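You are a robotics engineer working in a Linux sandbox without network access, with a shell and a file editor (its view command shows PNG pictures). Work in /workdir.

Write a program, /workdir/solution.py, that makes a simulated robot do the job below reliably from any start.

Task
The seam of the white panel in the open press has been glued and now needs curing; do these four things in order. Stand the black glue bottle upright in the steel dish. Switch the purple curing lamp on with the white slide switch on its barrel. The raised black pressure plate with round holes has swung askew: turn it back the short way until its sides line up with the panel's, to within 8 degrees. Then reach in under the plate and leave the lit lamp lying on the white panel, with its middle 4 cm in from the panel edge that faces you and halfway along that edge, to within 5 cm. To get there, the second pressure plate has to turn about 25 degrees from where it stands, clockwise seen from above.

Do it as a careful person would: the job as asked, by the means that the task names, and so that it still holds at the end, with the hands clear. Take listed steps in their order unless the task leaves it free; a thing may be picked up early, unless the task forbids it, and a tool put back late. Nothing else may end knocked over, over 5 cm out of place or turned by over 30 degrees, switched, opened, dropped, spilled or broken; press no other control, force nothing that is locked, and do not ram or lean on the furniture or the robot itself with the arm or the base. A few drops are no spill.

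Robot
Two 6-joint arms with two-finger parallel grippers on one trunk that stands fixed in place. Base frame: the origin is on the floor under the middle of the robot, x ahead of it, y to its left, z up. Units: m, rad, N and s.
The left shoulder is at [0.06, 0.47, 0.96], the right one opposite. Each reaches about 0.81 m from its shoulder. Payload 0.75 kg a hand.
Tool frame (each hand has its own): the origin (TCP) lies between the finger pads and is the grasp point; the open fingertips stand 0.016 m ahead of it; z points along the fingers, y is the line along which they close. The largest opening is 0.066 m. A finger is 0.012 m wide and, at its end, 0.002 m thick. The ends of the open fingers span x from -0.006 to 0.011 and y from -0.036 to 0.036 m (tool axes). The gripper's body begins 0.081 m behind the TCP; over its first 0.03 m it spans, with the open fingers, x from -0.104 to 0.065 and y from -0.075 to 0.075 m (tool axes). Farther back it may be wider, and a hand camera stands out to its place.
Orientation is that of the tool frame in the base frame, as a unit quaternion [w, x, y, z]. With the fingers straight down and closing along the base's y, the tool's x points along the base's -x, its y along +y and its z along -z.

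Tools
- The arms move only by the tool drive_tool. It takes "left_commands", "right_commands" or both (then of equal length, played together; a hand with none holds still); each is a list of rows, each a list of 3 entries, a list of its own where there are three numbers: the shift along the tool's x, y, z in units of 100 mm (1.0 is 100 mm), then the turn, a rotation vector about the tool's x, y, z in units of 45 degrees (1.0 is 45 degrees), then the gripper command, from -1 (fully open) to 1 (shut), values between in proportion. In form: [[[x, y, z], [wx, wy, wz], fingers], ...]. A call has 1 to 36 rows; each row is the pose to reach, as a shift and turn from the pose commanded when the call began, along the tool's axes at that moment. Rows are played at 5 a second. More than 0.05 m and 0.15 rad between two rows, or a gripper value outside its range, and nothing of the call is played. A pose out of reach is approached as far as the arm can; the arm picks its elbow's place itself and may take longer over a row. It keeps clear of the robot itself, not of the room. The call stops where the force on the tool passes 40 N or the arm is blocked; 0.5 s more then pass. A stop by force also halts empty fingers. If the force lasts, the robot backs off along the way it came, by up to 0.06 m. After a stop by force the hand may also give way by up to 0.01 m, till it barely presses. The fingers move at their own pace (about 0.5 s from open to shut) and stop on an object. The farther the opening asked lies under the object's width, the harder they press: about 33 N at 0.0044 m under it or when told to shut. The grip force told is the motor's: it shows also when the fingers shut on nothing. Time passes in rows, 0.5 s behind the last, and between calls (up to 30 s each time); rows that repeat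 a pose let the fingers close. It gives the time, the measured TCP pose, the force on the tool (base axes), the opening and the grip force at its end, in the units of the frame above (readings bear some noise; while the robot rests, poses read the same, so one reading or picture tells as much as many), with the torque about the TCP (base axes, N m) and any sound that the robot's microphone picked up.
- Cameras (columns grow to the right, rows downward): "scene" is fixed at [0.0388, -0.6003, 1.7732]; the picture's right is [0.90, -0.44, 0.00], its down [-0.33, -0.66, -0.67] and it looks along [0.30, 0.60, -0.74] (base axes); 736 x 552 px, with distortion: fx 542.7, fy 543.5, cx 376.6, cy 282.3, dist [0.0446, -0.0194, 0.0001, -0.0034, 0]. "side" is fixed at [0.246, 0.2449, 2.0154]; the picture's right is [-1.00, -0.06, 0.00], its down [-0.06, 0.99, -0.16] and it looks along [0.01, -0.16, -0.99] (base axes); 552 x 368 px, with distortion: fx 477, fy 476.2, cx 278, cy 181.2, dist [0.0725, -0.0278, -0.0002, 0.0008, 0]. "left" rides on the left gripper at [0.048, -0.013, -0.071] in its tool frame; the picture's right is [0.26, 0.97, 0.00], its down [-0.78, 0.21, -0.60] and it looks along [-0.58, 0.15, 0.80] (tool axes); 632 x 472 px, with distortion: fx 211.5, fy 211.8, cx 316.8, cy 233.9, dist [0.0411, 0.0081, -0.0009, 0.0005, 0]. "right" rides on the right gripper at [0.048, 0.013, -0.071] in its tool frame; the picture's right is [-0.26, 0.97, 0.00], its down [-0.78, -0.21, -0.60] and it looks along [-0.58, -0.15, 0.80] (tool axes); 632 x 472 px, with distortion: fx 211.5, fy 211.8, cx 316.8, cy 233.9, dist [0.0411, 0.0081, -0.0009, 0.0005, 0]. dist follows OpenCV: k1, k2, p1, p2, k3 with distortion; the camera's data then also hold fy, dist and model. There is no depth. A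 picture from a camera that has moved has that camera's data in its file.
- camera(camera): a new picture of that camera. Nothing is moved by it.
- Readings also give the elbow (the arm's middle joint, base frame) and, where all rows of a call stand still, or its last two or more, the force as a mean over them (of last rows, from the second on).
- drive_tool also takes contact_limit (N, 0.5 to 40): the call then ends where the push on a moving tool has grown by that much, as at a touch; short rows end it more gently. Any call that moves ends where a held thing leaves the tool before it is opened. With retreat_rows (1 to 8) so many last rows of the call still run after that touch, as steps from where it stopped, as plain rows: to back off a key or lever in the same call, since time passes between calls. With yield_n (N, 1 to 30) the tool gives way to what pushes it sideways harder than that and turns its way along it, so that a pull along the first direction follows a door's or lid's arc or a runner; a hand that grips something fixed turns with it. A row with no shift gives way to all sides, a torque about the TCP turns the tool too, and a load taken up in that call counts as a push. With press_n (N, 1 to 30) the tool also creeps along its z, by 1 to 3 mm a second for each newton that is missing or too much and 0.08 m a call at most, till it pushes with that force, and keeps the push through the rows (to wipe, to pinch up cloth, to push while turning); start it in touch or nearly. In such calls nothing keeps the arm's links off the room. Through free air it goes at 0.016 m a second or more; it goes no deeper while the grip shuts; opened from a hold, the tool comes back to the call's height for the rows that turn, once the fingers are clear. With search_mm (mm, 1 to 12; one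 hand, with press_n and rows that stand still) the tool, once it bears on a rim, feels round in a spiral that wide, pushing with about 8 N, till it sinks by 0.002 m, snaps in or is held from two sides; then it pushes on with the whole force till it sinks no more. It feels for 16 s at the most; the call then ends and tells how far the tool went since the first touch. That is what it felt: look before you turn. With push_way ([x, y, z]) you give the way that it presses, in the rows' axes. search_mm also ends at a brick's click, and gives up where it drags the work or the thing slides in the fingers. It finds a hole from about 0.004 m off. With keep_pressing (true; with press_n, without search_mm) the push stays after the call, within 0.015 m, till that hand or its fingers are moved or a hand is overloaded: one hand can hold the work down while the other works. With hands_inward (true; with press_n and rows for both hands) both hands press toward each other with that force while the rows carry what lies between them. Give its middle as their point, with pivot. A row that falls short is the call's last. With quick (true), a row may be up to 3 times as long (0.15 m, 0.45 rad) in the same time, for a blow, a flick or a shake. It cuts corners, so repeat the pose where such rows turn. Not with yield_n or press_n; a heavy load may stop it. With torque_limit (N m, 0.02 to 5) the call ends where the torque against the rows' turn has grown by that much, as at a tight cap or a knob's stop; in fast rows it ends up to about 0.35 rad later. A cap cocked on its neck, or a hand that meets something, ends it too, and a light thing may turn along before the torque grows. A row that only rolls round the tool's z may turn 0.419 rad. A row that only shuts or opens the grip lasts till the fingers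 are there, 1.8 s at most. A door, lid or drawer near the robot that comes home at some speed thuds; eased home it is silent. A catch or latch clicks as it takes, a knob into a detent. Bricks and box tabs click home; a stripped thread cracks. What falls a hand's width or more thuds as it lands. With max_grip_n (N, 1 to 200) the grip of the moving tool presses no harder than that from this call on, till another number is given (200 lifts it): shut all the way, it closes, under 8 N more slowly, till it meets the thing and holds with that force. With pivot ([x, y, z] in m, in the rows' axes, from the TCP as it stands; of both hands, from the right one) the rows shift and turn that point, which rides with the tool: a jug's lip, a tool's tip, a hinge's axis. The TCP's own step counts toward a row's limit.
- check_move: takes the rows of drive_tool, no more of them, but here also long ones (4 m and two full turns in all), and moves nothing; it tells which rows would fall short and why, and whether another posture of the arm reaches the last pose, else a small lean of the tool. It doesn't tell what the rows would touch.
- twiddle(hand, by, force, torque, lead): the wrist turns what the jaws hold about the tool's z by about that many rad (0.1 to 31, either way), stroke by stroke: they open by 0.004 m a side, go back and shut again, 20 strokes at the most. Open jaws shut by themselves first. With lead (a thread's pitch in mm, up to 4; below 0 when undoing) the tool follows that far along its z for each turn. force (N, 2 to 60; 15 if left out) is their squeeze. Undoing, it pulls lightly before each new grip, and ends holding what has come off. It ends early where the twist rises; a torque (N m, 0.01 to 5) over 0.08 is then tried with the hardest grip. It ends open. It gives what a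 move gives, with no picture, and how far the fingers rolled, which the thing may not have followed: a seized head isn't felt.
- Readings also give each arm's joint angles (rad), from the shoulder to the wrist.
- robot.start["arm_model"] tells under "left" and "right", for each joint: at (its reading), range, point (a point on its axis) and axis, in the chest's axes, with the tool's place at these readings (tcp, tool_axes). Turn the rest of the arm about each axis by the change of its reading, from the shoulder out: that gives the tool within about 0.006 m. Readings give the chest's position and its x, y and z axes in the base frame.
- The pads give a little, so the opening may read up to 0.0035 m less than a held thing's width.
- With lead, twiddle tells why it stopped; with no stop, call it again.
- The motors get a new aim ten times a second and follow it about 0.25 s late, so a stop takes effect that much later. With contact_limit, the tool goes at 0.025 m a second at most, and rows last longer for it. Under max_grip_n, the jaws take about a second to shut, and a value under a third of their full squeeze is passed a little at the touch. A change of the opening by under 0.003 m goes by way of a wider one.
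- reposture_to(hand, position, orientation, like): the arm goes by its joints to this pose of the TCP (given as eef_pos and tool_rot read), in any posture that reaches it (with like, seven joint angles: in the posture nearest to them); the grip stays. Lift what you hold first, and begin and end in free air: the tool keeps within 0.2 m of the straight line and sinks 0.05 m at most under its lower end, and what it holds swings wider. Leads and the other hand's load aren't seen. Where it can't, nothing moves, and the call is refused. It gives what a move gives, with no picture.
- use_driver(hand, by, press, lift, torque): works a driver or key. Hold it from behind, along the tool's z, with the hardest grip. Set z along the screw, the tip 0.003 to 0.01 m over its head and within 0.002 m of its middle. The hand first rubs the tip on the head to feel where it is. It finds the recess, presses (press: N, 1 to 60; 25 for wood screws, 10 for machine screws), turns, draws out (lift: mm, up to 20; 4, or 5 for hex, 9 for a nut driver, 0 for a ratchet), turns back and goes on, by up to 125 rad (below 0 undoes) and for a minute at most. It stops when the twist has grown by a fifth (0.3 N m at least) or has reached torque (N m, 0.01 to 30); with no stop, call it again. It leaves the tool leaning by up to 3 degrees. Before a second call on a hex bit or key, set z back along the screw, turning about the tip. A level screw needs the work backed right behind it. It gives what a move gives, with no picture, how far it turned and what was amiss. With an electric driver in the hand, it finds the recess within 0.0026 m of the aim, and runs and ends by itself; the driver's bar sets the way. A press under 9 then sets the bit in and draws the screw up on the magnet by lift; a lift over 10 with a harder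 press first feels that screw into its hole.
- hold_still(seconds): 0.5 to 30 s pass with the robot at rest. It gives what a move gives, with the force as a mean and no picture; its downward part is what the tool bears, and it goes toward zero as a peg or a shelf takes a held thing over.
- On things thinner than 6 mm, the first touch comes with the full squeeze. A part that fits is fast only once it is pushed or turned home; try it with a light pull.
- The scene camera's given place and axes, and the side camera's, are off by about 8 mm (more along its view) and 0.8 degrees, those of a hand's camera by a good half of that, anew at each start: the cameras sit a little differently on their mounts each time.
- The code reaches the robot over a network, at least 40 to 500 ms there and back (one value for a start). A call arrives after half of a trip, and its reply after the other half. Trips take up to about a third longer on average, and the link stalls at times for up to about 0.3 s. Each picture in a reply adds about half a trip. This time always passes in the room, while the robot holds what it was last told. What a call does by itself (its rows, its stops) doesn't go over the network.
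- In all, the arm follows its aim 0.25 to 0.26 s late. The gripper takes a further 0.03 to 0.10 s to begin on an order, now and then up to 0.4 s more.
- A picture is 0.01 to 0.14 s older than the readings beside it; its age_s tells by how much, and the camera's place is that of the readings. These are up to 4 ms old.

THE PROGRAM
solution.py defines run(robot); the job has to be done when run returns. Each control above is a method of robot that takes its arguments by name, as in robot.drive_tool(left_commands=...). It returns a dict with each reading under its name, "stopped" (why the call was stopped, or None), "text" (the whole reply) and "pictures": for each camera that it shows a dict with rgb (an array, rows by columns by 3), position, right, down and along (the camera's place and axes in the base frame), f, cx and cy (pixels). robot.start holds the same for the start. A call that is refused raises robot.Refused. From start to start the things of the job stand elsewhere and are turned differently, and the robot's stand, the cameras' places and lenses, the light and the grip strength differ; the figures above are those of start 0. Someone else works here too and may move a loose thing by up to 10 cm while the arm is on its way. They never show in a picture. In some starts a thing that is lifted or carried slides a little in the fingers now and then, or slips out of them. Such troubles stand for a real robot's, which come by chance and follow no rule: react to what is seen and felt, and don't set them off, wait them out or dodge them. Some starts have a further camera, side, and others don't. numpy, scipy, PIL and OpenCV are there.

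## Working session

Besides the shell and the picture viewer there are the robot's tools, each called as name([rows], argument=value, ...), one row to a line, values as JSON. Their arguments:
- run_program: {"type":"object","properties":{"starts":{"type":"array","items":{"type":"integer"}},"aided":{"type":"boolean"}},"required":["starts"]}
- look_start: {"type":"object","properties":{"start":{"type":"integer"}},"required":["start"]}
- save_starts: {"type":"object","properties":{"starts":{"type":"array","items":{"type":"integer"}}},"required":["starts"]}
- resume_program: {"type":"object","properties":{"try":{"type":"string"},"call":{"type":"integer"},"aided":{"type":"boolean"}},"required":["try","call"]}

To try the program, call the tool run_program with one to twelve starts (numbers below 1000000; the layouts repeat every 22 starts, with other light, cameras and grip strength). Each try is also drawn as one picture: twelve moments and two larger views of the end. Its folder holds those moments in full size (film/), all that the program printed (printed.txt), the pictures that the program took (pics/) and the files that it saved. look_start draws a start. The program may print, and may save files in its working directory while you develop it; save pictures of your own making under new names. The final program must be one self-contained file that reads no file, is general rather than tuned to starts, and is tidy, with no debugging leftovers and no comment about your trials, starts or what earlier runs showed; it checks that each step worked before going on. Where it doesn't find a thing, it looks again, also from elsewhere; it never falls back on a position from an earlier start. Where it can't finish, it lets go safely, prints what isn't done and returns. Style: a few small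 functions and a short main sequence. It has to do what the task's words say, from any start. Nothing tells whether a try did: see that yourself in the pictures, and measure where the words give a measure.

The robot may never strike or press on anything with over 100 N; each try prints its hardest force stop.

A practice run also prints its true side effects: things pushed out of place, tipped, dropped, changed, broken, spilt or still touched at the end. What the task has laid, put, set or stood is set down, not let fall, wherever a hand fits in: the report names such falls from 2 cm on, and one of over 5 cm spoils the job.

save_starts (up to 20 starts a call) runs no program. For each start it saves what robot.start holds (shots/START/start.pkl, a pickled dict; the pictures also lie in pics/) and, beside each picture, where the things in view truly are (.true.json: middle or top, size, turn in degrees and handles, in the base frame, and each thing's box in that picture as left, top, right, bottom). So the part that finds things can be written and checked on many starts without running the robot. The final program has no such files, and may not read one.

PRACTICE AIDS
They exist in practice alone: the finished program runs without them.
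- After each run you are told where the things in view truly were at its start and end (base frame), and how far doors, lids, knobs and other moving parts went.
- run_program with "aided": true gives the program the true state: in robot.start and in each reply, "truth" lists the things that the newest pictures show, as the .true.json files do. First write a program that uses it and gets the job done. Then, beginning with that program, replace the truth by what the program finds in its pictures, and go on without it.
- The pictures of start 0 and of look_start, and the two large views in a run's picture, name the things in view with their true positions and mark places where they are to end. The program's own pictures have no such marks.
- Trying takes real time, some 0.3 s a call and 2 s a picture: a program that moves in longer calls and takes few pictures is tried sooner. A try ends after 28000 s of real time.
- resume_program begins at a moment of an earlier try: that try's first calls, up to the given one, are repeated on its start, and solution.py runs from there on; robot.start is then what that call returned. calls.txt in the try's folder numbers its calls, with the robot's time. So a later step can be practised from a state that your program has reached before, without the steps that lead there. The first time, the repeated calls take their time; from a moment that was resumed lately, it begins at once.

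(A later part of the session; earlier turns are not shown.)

```bash
cd /workdir/dev && cat p3_vision.py p6_find.py
```

```text
# ---------------------------------------------------------------- vision


class View:
    """An undistorted picture with its camera's pose.

    `layers` stacks its brightness on an image that is dark where the picture is purple.
    """

    def __init__(self, picture):
        fx, fy = picture["f"], picture.get("fy", picture["f"])
        lens = np.array([[fx, 0, picture["cx"]], [0, fy, picture["cy"]], [0, 0, 1]])
        distortion = np.array(picture.get("dist", np.zeros(5)), float)
        self.size = picture["rgb"].shape[1::-1]
        self.lens = cv2.getOptimalNewCameraMatrix(lens, distortion, self.size, 0)[0]
        rgb = cv2.undistort(np.ascontiguousarray(picture["rgb"]), lens, distortion, None, self.lens).astype(np.float32)
        self.rgb = rgb / np.percentile(rgb.reshape(-1, 3), 96, axis=0).astype(np.float32)
        self.grey = cv2.GaussianBlur(np.sqrt(self.rgb.mean(2)), (0, 0), 0.7)
        red, green, blue = cv2.split(cv2.GaussianBlur(self.rgb, (0, 0), 1))
        self.purple = ((blue > 1.35 * green + 0.02) & (red > 0.85 * green)).astype(np.float32)
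        self.layers = np.vstack([self.grey, 1.5 * np.minimum(green - blue, 0.03)])
        self.pose = np.eye(4)
        self.pose[:3] = np.c_[picture["right"], picture["down"], picture["along"], picture["position"]]
        self.gradients = {}

    def pixels(self, points):
        """Pixels of points given in the camera's frame."""
        return (points @ self.lens[:2].T) / np.maximum(points[..., 2:], 1e-3)

    def rays(self, pixels):
        return np.c_[pixels, np.ones(len(pixels))] @ inv(self.lens).T

    def shows(self, pixels, border=3):
        return ((pixels > border) & (pixels < np.subtract(self.size, border + 1))).all(-1)

    def gradient(self, blur):
        """Gradient of the layers at a scale, its length saturating at 1."""
        if blur not in self.gradients:
            smooth = cv2.GaussianBlur(self.layers, (0, 0), blur)
            raw = np.dstack([cv2.Sobel(smooth, -1, 1, 0), cv2.Sobel(smooth, -1, 0, 1)]) * blur * 0.3
            self.gradients[blur] = raw / np.sqrt((raw ** 2).sum(2, keepdims=True) + 0.01)
        return self.gradients[blur]


def sample(image, pixels):
    """Image values at a two-dimensional array of pixels."""
    return cv2.remap(image, pixels.astype(np.float32), None, cv2.INTER_LINEAR)


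def first_hits(scene, rays):
    """Depth, shade and identity of what camera rays meet in a list of (body, pose in the camera's frame)."""
    depth, shade, label = np.full(len(rays), np.inf), np.full(len(rays), GREY), np.full(len(rays), -1)
    for index, (body, frame) in enumerate(scene):
        reach, part = body.cast(inv(frame)[:3, 3], rays @ frame[:3, :3])
        nearer = reach < depth
        depth[nearer], shade[nearer] = reach[nearer], body.shades[part[nearer]]
        label[nearer] = 100 * index + part[nearer]
    return depth, shade, label


def outline(view, scene, used):
    """Visible silhouette points of the first `used` bodies: body index, point, picture normal, contrast, layer."""
    found = []
    for index, (body, frame) in enumerate(scene[:used]):
        to_eye = inv(frame)[:3, 3] - body.points
        rim = (body.normals_a * to_eye).sum(1) * (body.normals_b * to_eye).sum(1) < 0
        points = apply(frame, body.points)
        pixels = view.pixels(points)
        keep = np.flatnonzero(rim & view.shows(pixels) & (points[:, 2] > 0.01) & ~np.isnan(body.shades[body.part]))
        keep = keep[np.unique(np.c_[pixels[keep] // 4, body.part[keep]], axis=0, return_index=True)[1]]
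        along, out = (view.pixels(points[keep] + 1e-4 * way[keep] @ frame[:3, :3].T) - pixels[keep]
                      for way in (body.tangents, body.normals_a + body.normals_b))
        normals = unit(along[:, ::-1] * [1, -1])
        normals *= np.sign((normals * out).sum(1))[:, None]
        found.append((np.full(len(keep), index), body.points[keep], normals, pixels[keep], points[keep, 2],
                      100 * index + body.part[keep]))
    owner, points, normals, pixels, depth, label = map(np.concatenate, zip(*found))
    _, inner, seen = first_hits(scene, view.rays(pixels - 0.3 * normals))
    behind, outer, _ = first_hits(scene, view.rays(pixels + 2 * normals))
    tinted = (inner == PURPLE) != (outer == PURPLE)
    shiny = ((inner == SHINY) | (outer == SHINY)) & ~tinted
    distinct = tinted | ~np.isnan(outer) & (shiny | (abs(outer - inner) > 0.3))
    contrast = np.where(shiny, 0, np.sign(np.nan_to_num(outer) - inner))
    keep = (seen == label) & (behind > depth - 0.02) & distinct
    return owner[keep], points[keep], normals[keep], contrast[keep], tinted[keep]


class Match:
    """The outline that a parametrised scene shows in one view; `layout(x)` lists (body, pose in the camera's frame)."""

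    def __init__(self, view, layout, used, x):
        self.view = view
        owner, points, self.normals, self.contrast, self.tinted = outline(view, layout(x), used)

        def placed(values):
            frames = np.array([frame for _, frame in layout(values)[:used]])[owner]
            return np.einsum("nij,nj->ni", frames[:, :3, :3], points) + frames[:, :3, 3]

        self.pixels, self.motion = slopes(lambda values: view.pixels(placed(values)), x)
        self.tolerance = 1 + np.where(self.tinted, 0.001, 0.0005) * view.lens[0, 0] / placed(x)[:, 2]
        self.pixels[:, 1] += self.tinted * view.size[1]
        self.across = np.einsum("ni,nij->nj", self.normals, self.motion)

    def scores(self, steps, blur):
        """How well the outline lies on the picture's edges after each of many parameter steps."""
        some = slice(None, None, 1 + len(self.pixels) // 200)
        moved = self.pixels[some] + (steps @ self.motion[some].reshape(-1, steps.shape[1]).T).reshape(len(steps), -1, 2)
        rise = np.einsum("kni,ni->kn", sample(self.view.gradient(blur), moved), self.normals[some].astype(np.float32))
        return (np.where(self.contrast[some] == 0, rise, np.maximum(rise * self.contrast[some], 0)) ** 2).sum(1)

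    def edges(self, step, reach):
        """Offset of the best edge along each normal within `reach` pixels, and its strength from 0 to 1."""
        offsets = np.arange(-reach - 1, reach + 1.1, 0.5)
        line = (self.pixels + self.motion @ step)[:, None] + offsets[:, None] * self.normals[:, None]
        sideways = self.normals[:, None, ::-1] * [1.5, -1.5]
        profile = sum(sample(self.view.layers, line + k * sideways) for k in (-1, 0, 1)) / 3
        rise, offsets = profile[:, 4:] - profile[:, :-4], offsets[2:-2]
        rise = np.where(self.contrast[:, None] == 0, abs(rise), rise * self.contrast[:, None])
        peaks = (rise[:, 1:-1] >= np.maximum(rise[:, :-2], rise[:, 2:])) * rise[:, 1:-1]
        best = np.argmax(peaks * np.exp(-0.5 * (offsets[1:-1] / reach) ** 2), 1)
        before, peak, after = (rise[np.arange(len(best)), best + k] for k in (0, 1, 2))
        between = np.clip(0.5 * (before - after) / np.minimum(before - 2 * peak + after, -1e-6), -1, 1)
        return offsets[best + 1] + 0.5 * between, np.clip((peaks[np.arange(len(best)), best] - 0.015) / 0.04, 0, 1)


def rough_fit(match, spread, effort=60):
    """Random search for the parameter step that lays the outline on the picture; gives step and score."""
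    if len(match.pixels) < 8:
        return np.zeros(len(spread)), 0.0
    random, root = np.random.default_rng(0), np.linalg.cholesky(spread)
    tries = random.normal(size=(100 * effort, len(spread))) * 1.2
    for blur, scatter in ((4, 0.3), (2.5, 0.15), (1.5, 0.07), (1.5, 0)):
        scores = match.scores(tries @ root.T, blur) - 0.5 * (tries ** 2).sum(1)
        best = tries[np.argsort(-scores)[:effort]]
        tries = np.vstack([best, np.repeat(best, 30, 0) + random.normal(size=(30 * effort, len(spread))) * scatter])
    return root @ best[0], scores.max()


def fine_fit(view, layout, used, x, prior, spread, reaches=(6, 4, 3)):
    """Robust least-squares fit of a scene's parameters to the edges in a view.

    Gives the parameters, their covariance, and the number and share of outline points found on an edge.
    A point on a shiny part, whose edge need not show, counts half when it is missed.
    """
    for reach in reaches:
        match, step = Match(view, layout, used, x), np.zeros(len(x))
        if not len(match.pixels):
            return x, spread, 0, 0.0
        scatter = np.maximum(reach / 3, match.tinted * match.tolerance)
        for _ in range(3):
            offsets, strength = match.edges(step, reach)
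            weighted = match.across.T * strength / (1 + (offsets / scatter) ** 2) ** 2 / (0.6 * reach) ** 2
            information = weighted @ match.across + inv(spread)
            step += np.linalg.solve(information, weighted @ offsets + inv(spread) @ (prior - x - step))
        x = x + step
    found = strength * (abs(offsets) < match.tolerance)
    return x, inv(information), found.sum(), found.sum() / np.where(match.contrast, 1, 0.5 + found / 2).sum()


def search_fit(view, layout, used, prior, spread, effort=60):
    """A rough search, a narrower one and the fine fit."""
    x = prior
    for scale in (1, 1 / 9):
        x = x + rough_fit(Match(view, layout, used, x), spread * scale, effort)[0]
    return fine_fit(view, layout, used, x, prior, spread, (6, 4, 3, 3))

# ---------------------------------------------------------------- finding things

PLATE_ASKEW, CONVINCING = np.radians(25), 28


def choices(*values):
    """Every combination of the values, one array for each list."""
    return np.array(list(itertools.product(*values)), float).T


def fit_press(view, hiders, skew):
    """Search a picture for the press: quality of the fit, pose in the base frame, turn of the plate.

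    `skew` is the angle by which the camera's stated axes are likely to be off.
    """
    still = seen_from(view.pose, [item for item in hiders if item[0] is not LENS])
    spread = np.diag([0.025, 0.025, 0.015, 0.04, 0.006, 0.006, 0.009, skew, skew, skew]) ** 2

    def layout(x):
        base = small_pose(x[4:]) @ inv(view.pose)
        press = base @ flat_pose(x[0], x[1], 0, x[2])
        return [(PRESS, press), (PLATE, press @ spin(2, x[3])), (STAND, base)] + still

    tried, fits = [], []
    for ahead, left in choices(np.arange(0.45, 0.72, 0.065), np.arange(-0.33, 0.3, 0.065)).T:
        anchor = np.r_[ahead, left, 0, PLATE_ASKEW, np.zeros(6)]
        step, score = rough_fit(Match(view, layout, 2, anchor), spread, 8)
        tried.append((score, anchor + step))
    for _, x in sorted(tried, key=lambda item: -item[0])[:4]:
        prior = np.r_[x[:2], 0, PLATE_ASKEW, np.zeros(6)]
        x, left_open, _, _ = fine_fit(view, layout, 2, x, prior, spread, (10, 8, 6, 4))
        x += rough_fit(Match(view, layout, 3, x), left_open)[0]
        x, _, found, share = fine_fit(view, layout, 3, x, prior, spread)
        fits.append((found * (share - 0.4), flat_pose(x[0], x[1], 0, x[2]), x[3]))
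    return max(fits, key=lambda fit: fit[0])


def locate(view, body, frame, leeway, scene, inner=np.eye(4)):
    """Fit a body that sits at `inner` in a frame whose likely error along and about its axes is `leeway`.

    Gives the body's pose and the evidence for it: outline points on edges less those that miss.
    """
    start, others = inv(view.pose) @ frame, seen_from(view.pose, scene)

    def layout(x):
        return [(body, start @ small_pose(x) @ inner)] + others

    x, _, found, share = search_fit(view, layout, 1, np.zeros(6), np.diag(leeway) ** 2, 25)
    return frame @ small_pose(x) @ inner, found * (2 - 1 / max(share, 0.1))


def shades(view, image, body, frame, scene):
    """The median of an image over each part of a body in a view; NaN for the parts it does not show."""
    scene = seen_from(view.pose, [(body, frame)] + scene)
    pixels = view.pixels(apply(scene[0][1], body.skin))
    corners = np.clip([pixels.min(0), pixels.max(0)], 0, np.subtract(view.size, 1))
    pixels = np.random.default_rng(0).uniform(*corners, (2000, 2))
    label, values = first_hits(scene, view.rays(pixels))[2], sample(image, pixels[None])[0]
    by_part = [values[label == part] for part in range(len(body.parts))]
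    return [np.median(some) if len(some) > 8 else np.nan for some in by_part]


def flat_poses(xs, ys, height, yaws):
    x, y, yaw = choices(xs, ys, yaws)
    frames = spin(2, yaw)
    frames[:, :3, 3] = np.c_[x, y, np.full(len(x), height)]
    return frames


def headings(count):
    return np.arange(count) * 2 * np.pi / count


def table_lattice(pitch, turns):
    """Poses all over the free part of the table."""
    frames = flat_poses(np.arange(-0.27, 0.12, pitch), np.arange(-0.4, 0.44, pitch), TABLE_Z, headings(turns))
    return frames[PRESS.distance(frames[:, :3, 3] + 0.04 * UP, AMPLE) > 0.01]


def levelled(frame, height):
    return flat_pose(frame[0, 3], frame[1, 3], height, yaw_of(frame))


def find_dish(view, scene, last, _):
    """The dish's pose from a vote of fine edges along its rim and floor circles, or None."""
    x, y = np.mgrid[-0.36:0.2:0.002, -0.48:0.52:0.002]
    ring = np.add.outer(np.arange(-44, 45), 1j * np.arange(-44, 45)) * 0.002
    detail, votes, shown = view.grey - cv2.GaussianBlur(view.grey, (0, 0), 3), 0, 0
    for radius, height in ((0.073, DISH_RIM), (0.063, DISH_FLOOR)):
        points = apply(inv(view.pose), np.dstack([x, y, np.full(x.shape, TABLE_Z + height)]))
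        coarse = points[2::4, 2::4]
        free = first_hits(seen_from(view.pose, scene), coarse.reshape(-1, 3))[0].reshape(coarse.shape[:2]) > 1
        free = cv2.resize(cv2.erode(np.float32(free & view.shows(view.pixels(coarse))), None), x.shape[::-1])
        top = sample(detail, view.pixels(points))
        slope = (cv2.Sobel(top, -1, 0, 1) + 1j * cv2.Sobel(top, -1, 1, 0)) / 8
        weight = np.exp(-((abs(ring) - radius) / 0.002) ** 2)
        weight /= weight.sum()
        edges = free * slope ** 2 / (abs(slope) ** 2 + 1e-4)
        votes += fftconvolve(edges, weight * np.exp(-2j * np.angle(ring)), "same").real
        shown += fftconvolve(free, weight / 2, "same")
    votes *= ((x > -0.28) & (abs(y - 0.01) < 0.43)) / np.sqrt(np.maximum(shown, 0.2))
    best = np.argmax(votes)
    frame = flat_pose(x.flat[best], y.flat[best], TABLE_Z)
    debug("dish", votes.flat[best], frame[:2, 3], shown.flat[best])
    return frame if votes.flat[best] > (0.56 if as_before(frame, last) else 0.68) else None


def as_before(frame, last, within=0.015):
    return last is not None and np.linalg.norm((frame - last)[:3, 3]) < within


def tipped(x, z, slope):
    """The pose of a bottle that rests on its foot's edge at (x, 0, z), its axis rising along x at a slope."""
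    return pose((x, 0, z), (0, np.pi / 2 - slope, 0)) @ pose((-0.023, 0, 0))


def bottle_searches(scene):
    """Lattices of spots with the way the bottle may rest at them: standing, lying, or leaning on the dish's rim."""
    standing, fallen = [(table_lattice(0.04, 1), np.eye(4))], [(table_lattice(0.04, 12), tipped(-0.06, 0, 0))]
    if DISH in dict(scene):
        spots = dict(scene)[DISH] @ spin(2, headings(16))
        standing.append((spots[::4], pose((0.02, 0, DISH_FLOOR))))
        leaning = (-0.06, 0), (-0.035, 0.22), (-0.005, 0.38), (0.022, 0.56), (0.04, 0.78)
        fallen += [(spots, tipped(x, DISH_FLOOR, slope)) for x, slope in leaning]
        fallen += [(spots, tipped(-0.076 - DISH_RIM / np.tan(slope), 0, slope)) for slope in (0.55, 0.8, 1.05)]
    return standing, fallen


def bottle_guesses(view, scene, searches):
    """The poses from some lattices at which the bottle's outline best lies on the picture's edges."""
    def nudge(x):
        return flat_pose(x[0], x[1], 0, x[2])

    others, tried = seen_from(view.pose, scene), []
    for frames, inner in searches:
        middles = apply(inv(view.pose) @ frames @ inner, 0.06 * UP)[:, 0]
        for frame in frames[view.shows(view.pixels(middles), -20) & (first_hits(others, middles)[0] > 0.9)]:
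            start = inv(view.pose) @ frame
            match = Match(view, lambda x: [(BOTTLE, start @ nudge(x) @ inner)] + others, 1, np.zeros(3))
            step, score = rough_fit(match, np.diag([0.018, 0.018, 0.12]) ** 2, 4)
            tried.append((score / (min(len(match.pixels), 200) + 30), frame @ nudge(step) @ inner))
    return [frame for _, frame in sorted(tried, key=lambda item: -item[0])[:7]]


def unspun(bottle):
    """A bottle's pose without its turn about its own axis."""
    foot, axis = bottle[:3, 3], bottle[:3, 2]
    if axis[2] > 0.97:
        return pose(foot)
    return flat_pose(*foot, np.arctan2(axis[1], axis[0])) @ spin(1, np.arccos(axis[2]))


def find_bottle(view, scene, last, widely):
    """The bottle's pose, near where it last was or else anywhere on the table, or None."""
    def best_of(guesses):
        fits = [(None, 1.5 * CONVINCING)]
        for guess in guesses:
            centre, upright = pose(apply(guess, 0.06 * UP)[0]), guess[2, 2] > 0.97
            leeway = (0.007, 0.007, 0.003, 0.02, 0.02, 0.02) if upright else (0.007, 0.007, 0.004, 0.06, 0.06, 0.09)
            frame, evidence = locate(view, BOTTLE, centre, leeway, scene, inv(centre) @ guess)
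            foot, _, shoulder, _, cap = shades(view, view.grey, BOTTLE, frame, scene)
            if shoulder < 0.65 and (foot < 0.72 if np.isnan(cap) else cap > shoulder + 0.12):
                fits.append((unspun(frame), evidence + 8 * upright + 16 * as_before(frame, last)))
        debug("bottle", len(guesses), sorted(round(fit[1]) for fit in fits[1:])[::-1])
        return max(fits, key=lambda fit: fit[1])[0]

    found = None if last is None else best_of([last])
    for searches in bottle_searches(scene) if widely else []:
        if found is None:
            found = best_of(bottle_guesses(view, scene, searches))
    return found


def purple_share(view, frames):
    """How much of the lamp's barrel would show purple at each pose, less the purple beyond its ends."""
    along = np.r_[np.linspace(-0.07, 0.035, 12), -0.095, 0.06]
    points = apply(inv(view.pose) @ frames, np.c_[along, 0 * along, 0 * along + 0.013])
    return sample(view.purple, view.pixels(points)) @ np.r_[np.full(12, 1 / 12), -0.15, -0.15]


def switch_slide(view, lamp, scene):
    """How far the switch is slid, from 0 to 1, by where white shows on the purple barrel; NaN if it is hidden."""
    ends = [seen_from(view.pose, [(SWITCH, lamp @ flat_pose(SWITCH_OFF + slide, 0)), (LAMP, lamp)] + scene)
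            for slide in (0, SWITCH_TRAVEL)]
    corners = view.pixels(np.vstack([apply(end[0][1], SWITCH.skin) for end in ends]))
    pixels = np.random.default_rng(0).uniform(corners.min(0), corners.max(0), (1500, 2))
    off, on = (first_hits(end, view.rays(pixels))[2] for end in ends)
    telling = (np.minimum(off, on) == 0) & (np.maximum(off, on) == 100) & view.shows(pixels)
    if telling.mean() * np.ptp(corners, axis=0).prod() < 100:
        return np.nan
    return ((sample(view.purple, pixels[None])[0] < 0.5) == (on == 0))[telling].mean()


def lamp_roll(view, lamp, scene):
    """The quarter turns about its length that bring the lamp's switch to the top; None if the view does not tell.

    A top face without the switch is either the side with the bright lettering or the one with the dark vents.
    """
    face = choices(np.arange(-0.04, 0.023, 0.001), np.arange(-0.003, 0.004, 0.001), [0.026]).T
    marked, plain, switch = face[:, 0] < -0.02, abs(face[:, 0] + 0.007) < 0.006, face[:, 0] > 0
    points = apply(inv(view.pose) @ lamp, face)
    pixels = view.pixels(points)
    purple, grey = (sample(image, pixels[None])[0] for image in (view.purple, view.grey))
    shown = view.shows(pixels) & (first_hits(seen_from(view.pose, scene), points)[0] > 0.98)
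    if not shown.all() or purple.mean() < 0.2:
        return None
    return 0 if purple[switch].mean() < 0.85 else np.sign(grey[marked].mean() - grey[plain].mean())


def find_lamp(view, scene, last, widely):
    """The lamp's pose, near where it last was or else anywhere on the table or the panel, or None."""
    def best_of(guesses):
        fits = []
        for guess in guesses:
            for end in (np.eye(4), flat_pose(-0.0365, 0, 0, np.pi)):
                frame, evidence = locate(view, LAMP, guess @ end, (0.008, 0.008, 0.004, 0.015, 0.015, 0.08), scene)
                if shades(view, view.purple, LAMP, frame, scene)[0] > 0.5:
                    fits.append((levelled(frame, frame[2, 3]), evidence + 16 * as_before(frame, last)))
        debug("lamp", sorted(round(fit[1]) for fit in fits)[::-1])
        frame, evidence = max(fits, key=lambda fit: fit[1], default=(None, 0))
        rivals = [rival + 12 for other, rival in fits if other[:3, 0] @ frame[:3, 0] < 0]
        return frame if evidence > max(rivals + [CONVINCING]) else None

    found = None if last is None else best_of([levelled(last, PANEL_Z if last[2, 3] > 0.9 else TABLE_Z)])
    across = np.arange(-0.14, 0.14, 0.012)
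    for frames in (table_lattice(0.012, 30), flat_poses(across, across, PANEL_Z, headings(30))) if widely else []:
        if found is None:
            shares = np.concatenate([purple_share(view, some) for some in np.array_split(frames, 4)])
            found = best_of([frames[index] for index in np.argsort(-shares)[:4] if shares[index] > 0.4])
    return found


def find_plate(view, scene, last, _):
    """The pressure plate's pose, or None."""
    frame, evidence = locate(view, PLATE, last, (0.0015, 0.0015, 0.0015, 0.003, 0.003, 0.12), scene)
    debug("plate", evidence, frame)
    return spin(2, yaw_of(frame)) if evidence > 40 else None
```

```bash
cd /workdir/dev && cat rl.py dl.py ev.py dbg.py tap.py final.py ed.py; ls ../runs | tail -30
```

```text
# replay the hand looks of logged runs through the current code
from mock import *
import pickle,types
g=load('p6_find.py','p7_task.py','dbg.py');globals().update(g)
BODY=dict(press=PRESS,stand=STAND,plate=PLATE,lamp=LAMP,bottle=BOTTLE,dish=DISH)
RUNS=['009_start0','009_start19']+[f'010_start{k}' for k in range(1,7)]
def replay(run,fn):
    st,L=pickle.load(open(f'/workdir/runs/{run}/log.pkl','rb'))
    rb=types.SimpleNamespace(start=st);first=[e for e in L if e[0]=='view'][0]
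    places=Places();arms={n:Arm(rb,n,places) for n in('left','right')}
    arms['left'].other,arms['right'].other=arms['right'],arms['left'];places[STAND]=first[4]['stand'];i=0
    for e in L:
        if e[0]=='drive_tool':
            a=arms['left' if 'left_commands' in e[1] else 'right'];q=a.reading;t=a.tool();a.read(e[2])
            a.spread=a.spread+.02*min(max(np.linalg.norm((a.tool()-t)[:3,3]),.3*abs(a.reading-q).max()),1)*DRIFT_SPREAD
        elif e[0]=='camera': rb.camera=lambda camera,r=e[2]:r
        elif e[0]=='view':
            a=arms[e[1]];places.clear();places.update({BODY[k]:f for k,f in e[4].items()})
            a.held=e[5] and (BODY[e[5][0]],inv(e[6])@e[5][1]);fn(i,a,e);i+=1
def stats(run):
    R=[]
    def fn(i,a,e):
        got=[];g['debug']=lambda k,*x:got.append(x) if k=='look' else 0
        v=a.look();_,_,before,found,share=got[-1];d=pose_vector(inv(before)@a.tool());o=pose_vector(inv(e[6])@a.tool())
        R.append((i,found,share,np.linalg.norm(d[:3])*1e3,np.linalg.norm(d[3:])*57,np.linalg.norm(o[:3])*1e3))
    replay(run,fn);return np.array(R)
if __name__=='__main__':
    A=[]
    for run in sys.argv[1:] or RUNS:
        R=stats(run);A.append(R)
        print(run,' '.join(f'{r[0]:.0f}:{r[1]:.0f}/{r[2]*100:.0f}/{r[3]:.0f}/{r[5]:.0f}' for r in R if r[2]<.6 or r[3]==0 or r[5]>5 or (r[3]>6 and r[1]<150)),flush=True)
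    A=np.vstack(A);print(len(A),'share pct',np.percentile(A[:,2],[5,25,50,75]).round(2),'rejected',(A[:,3]==0).sum(),'median d',np.median(A[A[:,3]>0,3]).round(2))
# dl.py RUN text before after : drive calls around say lines containing text
import pickle,sys,numpy as np
np.set_printoptions(linewidth=220,suppress=True,precision=3)
st,L=pickle.load(open(f'/workdir/runs/{sys.argv[1]}/log.pkl','rb'));b,a=int(sys.argv[3]),int(sys.argv[4])
idx=[i for i,e in enumerate(L) if e[0]=='say' and sys.argv[2] in e[1]]
show=sorted({j for i in idx for j in range(max(0,i-b),min(len(L),i+a+1))})
for j in show:
    c=L[j]
    if c[0]=='drive_tool':
        h='right' if 'right_commands' in c[1] else 'left';rows=c[1][h+'_commands'];r=c[2]
        print(j,h[0],len(rows),np.round(np.array(rows[0][0])*100,1),np.round(np.array(rows[-1][0])*100,1),np.round(np.array(rows[-1][1])*45,1),round(rows[-1][2],2),'|',r['t'],r[h+'_eef_pos'],r[h+'_contact_force'],r[h+'_opening'],np.delete(r[h+'_joint angles'],2),r['stopped'] and 'STOP')
    elif c[0]=='say': print(j,c[1][:150].replace('\n',' '))
# ev.py RUN.. : per try: looks, rejected looks, big corrections, jumps of things between sightings, misses, peak force
import pickle,sys,glob,re,numpy as np
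for pat in sys.argv[1:]:
  for d in sorted(glob.glob(f'/workdir/runs/{pat}*')):
    L=open(d+'/say.txt').read().split('\n');last={};out=[];n=-1;big=[]
    for l in L:
        w=l.split()
        if l.startswith('look'):
            n=int(w[1])
            if float(w[-4])>9 and n>1: big.append(f'{n}:{w[-4]}/{w[-2]}/{w[-1]}')
        if l.startswith('grip'): last.pop('bottle' if float(w[1])>.035 else 'lamp',None)
        m=re.match(r'  seen (lamp|dish|bottle) \[(.*)\]',l)
        if m:
            p=np.array(m[2].split(),float)
            if m[1] in last and np.linalg.norm(p-last[m[1]])>.016: out.append(f'{n}:{m[1]}{np.round((p-last[m[1]])*1000).astype(int).tolist()}')
            last[m[1]]=p
        if l.startswith('switch'): out.append('sw'+w[1])
        if l.startswith('down'): out.append('dn'+re.findall(r'[-\d.]+',l)[2]+'/'+w[-1])
    st,G=pickle.load(open(d+'/log.pkl','rb'))
    F=max(np.linalg.norm(e[2][h+'_contact_force']) for e in G if e[0]=='drive_tool' for h in('left','right'))
    print(d[14:],n+1,f'F{F:.0f}',' '.join(out),'| big',' '.join(big))

import pickle, warnings
warnings.filterwarnings("ignore", "Gimbal")
LOG = []
NAMES = {LAMP: "lamp", BOTTLE: "bottle", DISH: "dish", PLATE: "plate"}
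def say(*a):
    LOG.append(("say", " ".join(map(str, a))))
def ypr(T):
    return Rotation.from_matrix(T[:3, :3] @ TOOL_AXES[:3, :3].T).as_euler("ZYX", degrees=True).round()
def debug(kind, *a):
    if kind == "look":
        arm, view, before, found, share = a
        d = pose_vector(inv(before) @ arm.tool())
        LOG.append(("view", arm.name, view.pose, view.hiders and [(0, f) for _, f in view.hiders], {NAMES.get(b, "press" if b is PRESS else "stand"): f for b, f in arm.places.items()}, arm.held and (NAMES[arm.held[0]], arm.tool() @ arm.held[1]), arm.tool()))
        say("look", sum(e[0] == "view" for e in LOG) - 1, arm.name[0], arm.tool()[:3, 3].round(3), ypr(arm.tool()), "d", round(np.linalg.norm(d[:3]) * 1000, 1), round(np.linalg.norm(d[3:]) * 57.3, 1), round(found), round(share, 2))
    elif kind == "settle":
        say("settle", a[2], round(a[0].miss(a[1]) * 1000, 1), (a[0].friction * 1000).round())
    elif kind == "route":
        if len(a[2]) > 2: say("route", a[1], len(a[2]))
    elif kind == "plan":
        say("plan", a[0].name, round(a[1] * 1000), a[2][:3, 3].round(3), ypr(a[2]), "to", a[3][:3, 3].round(3), round(np.degrees(yaw_of(a[3]))))
    elif kind == "seen":
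        b, f, places = a
        say("  seen", NAMES[b], f[:3, 3].round(3), round(np.degrees(yaw_of(f)), 1), round(f[2, 2], 2))
    elif kind == "down":
        say("down", ((a[0].tool()[:3, 3] - a[1]) * 1000).round(1), round(a[2] * 1000))
    elif kind == "push":
        say("push", ((a[0].tool() - a[1])[:3, 3] * 1000).round(1))
    elif kind == "step":
        say("PRINT STEP", a[0])
    elif kind == "grip":
        say("grip", a[0].opening)
    elif kind == "plate":
        say("    plate", round(a[0]), round(np.degrees(yaw_of(a[1])), 1))
    elif kind in ("bottle", "lamp", "dish"):
        say("    " + kind, *[np.round(v, 2).tolist() for v in a])
    else:
        say(kind, *[np.round(v, 1 if kind == "hand" else 2).tolist() for v in a])
class Tap:
    def __init__(self, robot):
        self.robot, self.start, self.truth = robot, robot.start, robot.start.get("truth")
        self.Refused = robot.Refused
    def __getattr__(self, name):
        def call(**k):
            r = getattr(self.robot, name)(**k)
            LOG.append((name, k, r))
            if r.get("truth"): self.truth = r["truth"]
            if r.get("stopped"): say("STOPPED", r["text"][:400])
            return r
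        return call
def named(things):
    o = {}
    for t in things:
        for k, n in dict(bottle='glue bottle', dish='dish', lamp='curing lamp', plate='pressure plate', panel='cover panel', switch='lamp switch').items():
            if t['name'].endswith(n): o[k] = t
    return o
def true_places(things):
    tr = named(things); base = inv(flat_pose(*tr['panel']['centre'][:2]))
    places = {PRESS: np.eye(4), STAND: base, PLATE: flat_pose(0, 0, 0, np.radians(tr['plate']['now']))}
    for k, b in (('bottle', BOTTLE), ('dish', DISH), ('lamp', LAMP)):
        if k in tr: places[b] = base @ flat_pose(*tr[k]['centre'][:2], .8, np.radians(tr[k]['yaw']))
    return places

plain_run, plain_print = run, print
def print(*a):
    say("PRINT", *a)
    if not str(a[0]).startswith("STEP"): plain_print(*a)
def run(robot):
    try:
        plain_run(Tap(robot))
    finally:
        pickle.dump((robot.start, LOG), open("log.pkl", "wb"))
        open("say.txt", "w").write("\n".join(e[1] for e in LOG if e[0] == "say"))
import ast,glob,re
s=''.join(open(f).read() for f in sorted(glob.glob('/workdir/dev/p?_*.py')))
s=re.sub(r'^ *debug\(.*\n','',s,flags=re.M)
for a,b in (('        before = self.tool()\n        if found','        if found'),):
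    assert s.count(a)==1,a
    s=s.replace(a,b)
s=re.sub(r'\n{2,}(# -{20,} (?!geometry))',r'\n\n\n\1',s) # section spacing
s=s.rstrip()+'\n'
t=ast.parse(s)
for fn in [n for n in ast.walk(t) if isinstance(n,ast.FunctionDef)]:
    st={n.id for n in ast.walk(fn) if isinstance(n,ast.Name) and isinstance(n.ctx,ast.Store)}|{a.arg for a in fn.args.args}
    ld={n.id for n in ast.walk(fn) if isinstance(n,ast.Name) and isinstance(n.ctx,ast.Load)}
    if st-ld-{'_','self'}: print('unused in',fn.name,st-ld-{'_','self'})
ld={n.id for n in ast.walk(t) if isinstance(n,ast.Name) and isinstance(n.ctx,ast.Load)}|{n.attr for n in ast.walk(t) if isinstance(n,ast.Attribute) and isinstance(n.ctx,ast.Load)}
df={n.name for n in ast.walk(t) if isinstance(n,(ast.FunctionDef,ast.ClassDef))}|{n.id for b in t.body if isinstance(b,ast.Assign) for n in ast.walk(b) if isinstance(n,ast.Name) and isinstance(n.ctx,ast.Store)}|{a.asname or a.name for n in t.body if isinstance(n,(ast.Import,ast.ImportFrom)) for a in n.names}|{n.attr for n in ast.walk(t) if isinstance(n,ast.Attribute) and isinstance(n.ctx,ast.Store)}
print('never used',df-ld)
open('/workdir/solution.py','w').write(s);print(len(s.split('\n')),'lines, longest',max(map(len,s.split('\n'))))
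def sub(f,a,b):
    f='/workdir/dev/'+f;s=open(f).read();assert s.count(a)==1,(f,a,s.count(a));open(f,'w').write(s.replace(a,b))
def between(f,a,b,new):
    f='/workdir/dev/'+f;s=open(f).read();assert s.count(a)==1,(f,a,s.count(a));i=s.index(a);j=s.index(b,i+1) if b else len(s);open(f,'w').write(s[:i]+new+s[j:])
023_start63
023_start64
023_start65
024_start66
024_start67
024_start68
024_start69
024_start70
024_start71
024_start72
024_start73
024_start74
024_start75
024_start76
024_start77
025_start66
025_start71
025_start73
026_start78
026_start79
026_start80
026_start81
026_start82
026_start83
026_start84
026_start85
026_start86
026_start87
026_start93
026_start95
```

```bash
cd /workdir/dev && cat ../runs/026_start82/say.txt | head -150
```

```text
PRINT STEP finding the press
press 82.08 [0.51, -0.01] 25.23
look 0 l [-0.277  0.308  1.149] [-25.  82.  25.] d 9.4 3.7 214 0.62
    lamp [25, 24, 21, 18, 13, 12, 12, 11]
    lamp []
    dish 1.25 [-0.22, 0.26] 1.0
  seen dish [-0.218  0.262  0.8  ] 0.0 1.0
    bottle 7 [47, 47, 46, 45, 43, 42, 36]
  seen bottle [-0.127  0.135  0.801] 0.0 1.0
    plate 40 25.0
  seen plate [0. 0. 0.] 25.0 1.0
look 1 r [-0.285 -0.286  1.154] [62. 79. 12.] d 4.3 6.5 306 0.88
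    lamp [41, 41, 37, 37, 30, 27, 25, 24]
    lamp []
    dish 0.39 [-0.02, -0.24] 0.14
    bottle 1 [49]
  seen bottle [-0.126  0.135  0.801] 0.0 1.0
    plate 65 24.7
  seen plate [0. 0. 0.] 24.7 1.0
PRINT STEP standing the glue bottle in the dish
look 2 l [-0.187  0.229  1.053] [-59.  66.   1.] d 4.1 0.2 217 0.75
    lamp [14, 12, 10, 6, 3, 3, 0, -13]
    lamp []
    dish 0.5 [-0.03, 0.04] 0.2
    bottle 1 [92]
  seen bottle [-0.127  0.133  0.802] 0.0 1.0
    plate 48 27.2
  seen plate [0. 0. 0.] 27.2 1.0
look 3 l [-0.378  0.212  0.983] [  22.   35. -178.] d 2.8 0.5 128 0.84
    lamp [95, 82, 60, 53, 33, 31, -32, -43]
  seen lamp [-0.116 -0.039  0.798] 71.1 1.0
    dish 1.0 [-0.22, 0.26] 1.0
  seen dish [-0.216  0.264  0.8  ] 0.0 1.0
    bottle 1 [76]
  seen bottle [-0.128  0.136  0.802] 0.0 1.0
    plate 0 27.2
roll 0 0 nan
route 0.02 5
plan left 17 [-0.134  0.136  0.865] [ 0. 26.  0.] to [-0.216  0.264  0.814] 48
look 4 l [-0.251  0.148  0.932] [ 6. 26. 60.] d 2.0 0.5 181 0.93
    lamp []
    dish 0.44 [0.14, 0.41] 0.21
    bottle 1 [91]
  seen bottle [-0.13   0.133  0.802] 0.0 1.0
    plate 68 24.6
  seen plate [0. 0. 0.] 24.6 1.0
look 5 l [-0.185  0.138  0.892] [ 0. 26. -0.] d 1.4 0.2 67 0.71
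    lamp [44, 8]
  seen lamp [-0.116 -0.04   0.799] 71.1 1.0
    dish 0.36 [-0.22, 0.26] 0.23
    bottle 1 [68]
  seen bottle [-0.128  0.134  0.801] 0.0 1.0
    plate 1 24.4
roll 0 -9 nan
settle 1 2.7 [ 2. 11.  6.  3.  4.  4.]
settle 1 1.2 [ 2. 11.  6.  3.  4.  4.]
grip 0.0453
look 6 l [-0.133  0.134  0.865] [ 0. 26.  1.] d 0.2 0.1 43 0.9
hand [94.2, 94.2] [-0.6, -0.1, -1.3, -0.2, -1.2, 0.4]
    lamp []
    dish 0.4 [0.18, 0.28] 0.31
    plate 0 24.6
route 0.02 5
look 7 l [-0.207  0.124  0.907] [20. 24. -4.] d 0.4 0.1 37 0.67
hand [83.1, 49.3] [0.0, 0.0, 0.0, -0.1, 0.1, -0.2]
    lamp []
    dish 0.7 [-0.22, 0.26] 0.49
  seen dish [-0.22   0.258  0.8  ] 0.0 1.0
    plate 3 26.1
route 0.029 4
look 8 l [-0.225  0.253  0.933] [47. 28. -1.] d 0.4 0.1 73 0.79
hand [77.3, 73.4] [-0.2, -0.0, 0.5, -0.0, 0.9, -0.1]
    lamp []
    dish 0.36 [-0.22, 0.32] 0.21
    plate 0 24.6
route 0.029 3
look 9 r [-0.245  0.05   0.929] [ 80.  21. 179.] d 0.0 0.0 30 0.22
    lamp []
    dish 0.84 [-0.25, 0.29] 0.71
  seen dish [-0.252  0.294  0.8  ] 0.0 1.0
    plate 0 24.6
route 0.029 3
look 10 l [-0.225  0.256  0.935] [48. 27. -1.] d 0.3 0.1 58 0.89
hand [75.8, 75.7] [-0.0, 0.0, 0.0, -0.0, 0.1, -0.0]
    lamp []
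    dish 0.36 [0.18, 0.29] 0.42
    plate 0 24.6
look 11 l [-0.25   0.286  0.931] [83. 27. -0.] d 0.0 0.0 5 0.54
hand [69.7, 71.6] [0.1, 0.0, -0.4, -0.0, -0.8, 0.0]
    lamp []
    dish 0.44 [-0.04, 0.38] 0.2
    plate 0 24.6
route 0.029 4
look 12 r [-0.399  0.156  0.925] [ 39.  21. 179.] d 0.0 0.0 29 0.35
    lamp []
    dish 0.82 [-0.24, 0.28] 0.83
  seen dish [-0.236  0.276  0.8  ] 0.0 1.0
    plate 0 24.6
route 0.029 4
look 13 l [-0.25   0.286  0.931] [84. 27. -0.] d 0.0 0.0 10 0.76
hand [69.9, 71.9] [0.0, 0.0, -0.0, -0.0, -0.0, -0.0]
    lamp []
    dish 0.44 [-0.05, 0.37] 0.19
    plate 0 24.6
look 14 l [-0.238  0.273  0.932] [83. 27. -0.] d 0.0 0.0 11 0.66
hand [76.7, 76.8] [0.0, 0.0, -0.0, -0.0, 0.0, -0.0]
    lamp []
    dish 0.41 [-0.05, 0.36] 0.24
    plate 0 24.6
route 0.029 4
look 15 r [-0.364  0.129  0.913] [ 35.  21. 175.] d 19.7 3.8 80 0.66
    lamp [45, 8]
  seen lamp [-0.119 -0.047  0.801] 71.7 1.0
    dish 1.05 [-0.22, 0.25] 0.85
  seen dish [-0.222  0.252  0.8  ] 0.0 1.0
    plate 0 24.6
roll 0 -9 nan
route 0.029 4
look 16 l [-0.237  0.272  0.931] [83. 27. -0.] d 0.0 0.0 17 0.71
hand [73.7, 73.8] [0.0, -0.0, -0.0, -0.0, -0.0, -0.0]
    lamp []
    dish 0.41 [-0.05, 0.36] 0.25
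    plate 0 24.6
look 17 l [-0.226  0.25   0.928] [48. 27.  1.] d 0.3 0.1 71 0.79
hand [74.5, 64.6] [-0.1, -0.0, 0.3, -0.1, 0.5, -0.1]
    lamp []
    dish 0.38 [-0.23, 0.35] 0.26
    plate 0 24.6
route 0.029 3
look 18 r [-0.243  0.045  0.929] [ 79.  21. 179.] d 0.0 0.0 25 0.18
    lamp []
    dish 0.9 [-0.24, 0.28] 0.7
  seen dish [-0.242  0.276  0.8  ] 0.0 1.0
    plate 0 24.6
route 0.029 3
look 19 l [-0.226  0.25   0.929] [47. 27.  0.] d 0.4 0.1 71 0.86
hand [77.4, 68.6] [-0.0, 0.0, 0.1, -0.1, 0.1, -0.1]
    lamp []
    dish 0.38 [-0.24, 0.35] 0.28
    plate 0 24.6
PRINT Setback: the thing does not get to its place.
look 20 l [-0.242  0.27   0.931] [83. 27. -1.] d 0.0 0.0 10 0.56
hand [71.4, 71.6] [0.1, 0.0, -0.4, 0.0, -0.7, -0.0]
    lamp []
    dish 0.45 [-0.05, 0.36] 0.2
    plate 0 24.6
route 0.029 4
look 21 l [-0.211  0.147  0.875] [60. 27.  0.] d 0.6 0.1 45 0.77
hand [92.9, 90.9] [-0.1, 0.0, 0.2, -0.3, 0.3, -0.1]
    lamp []
```

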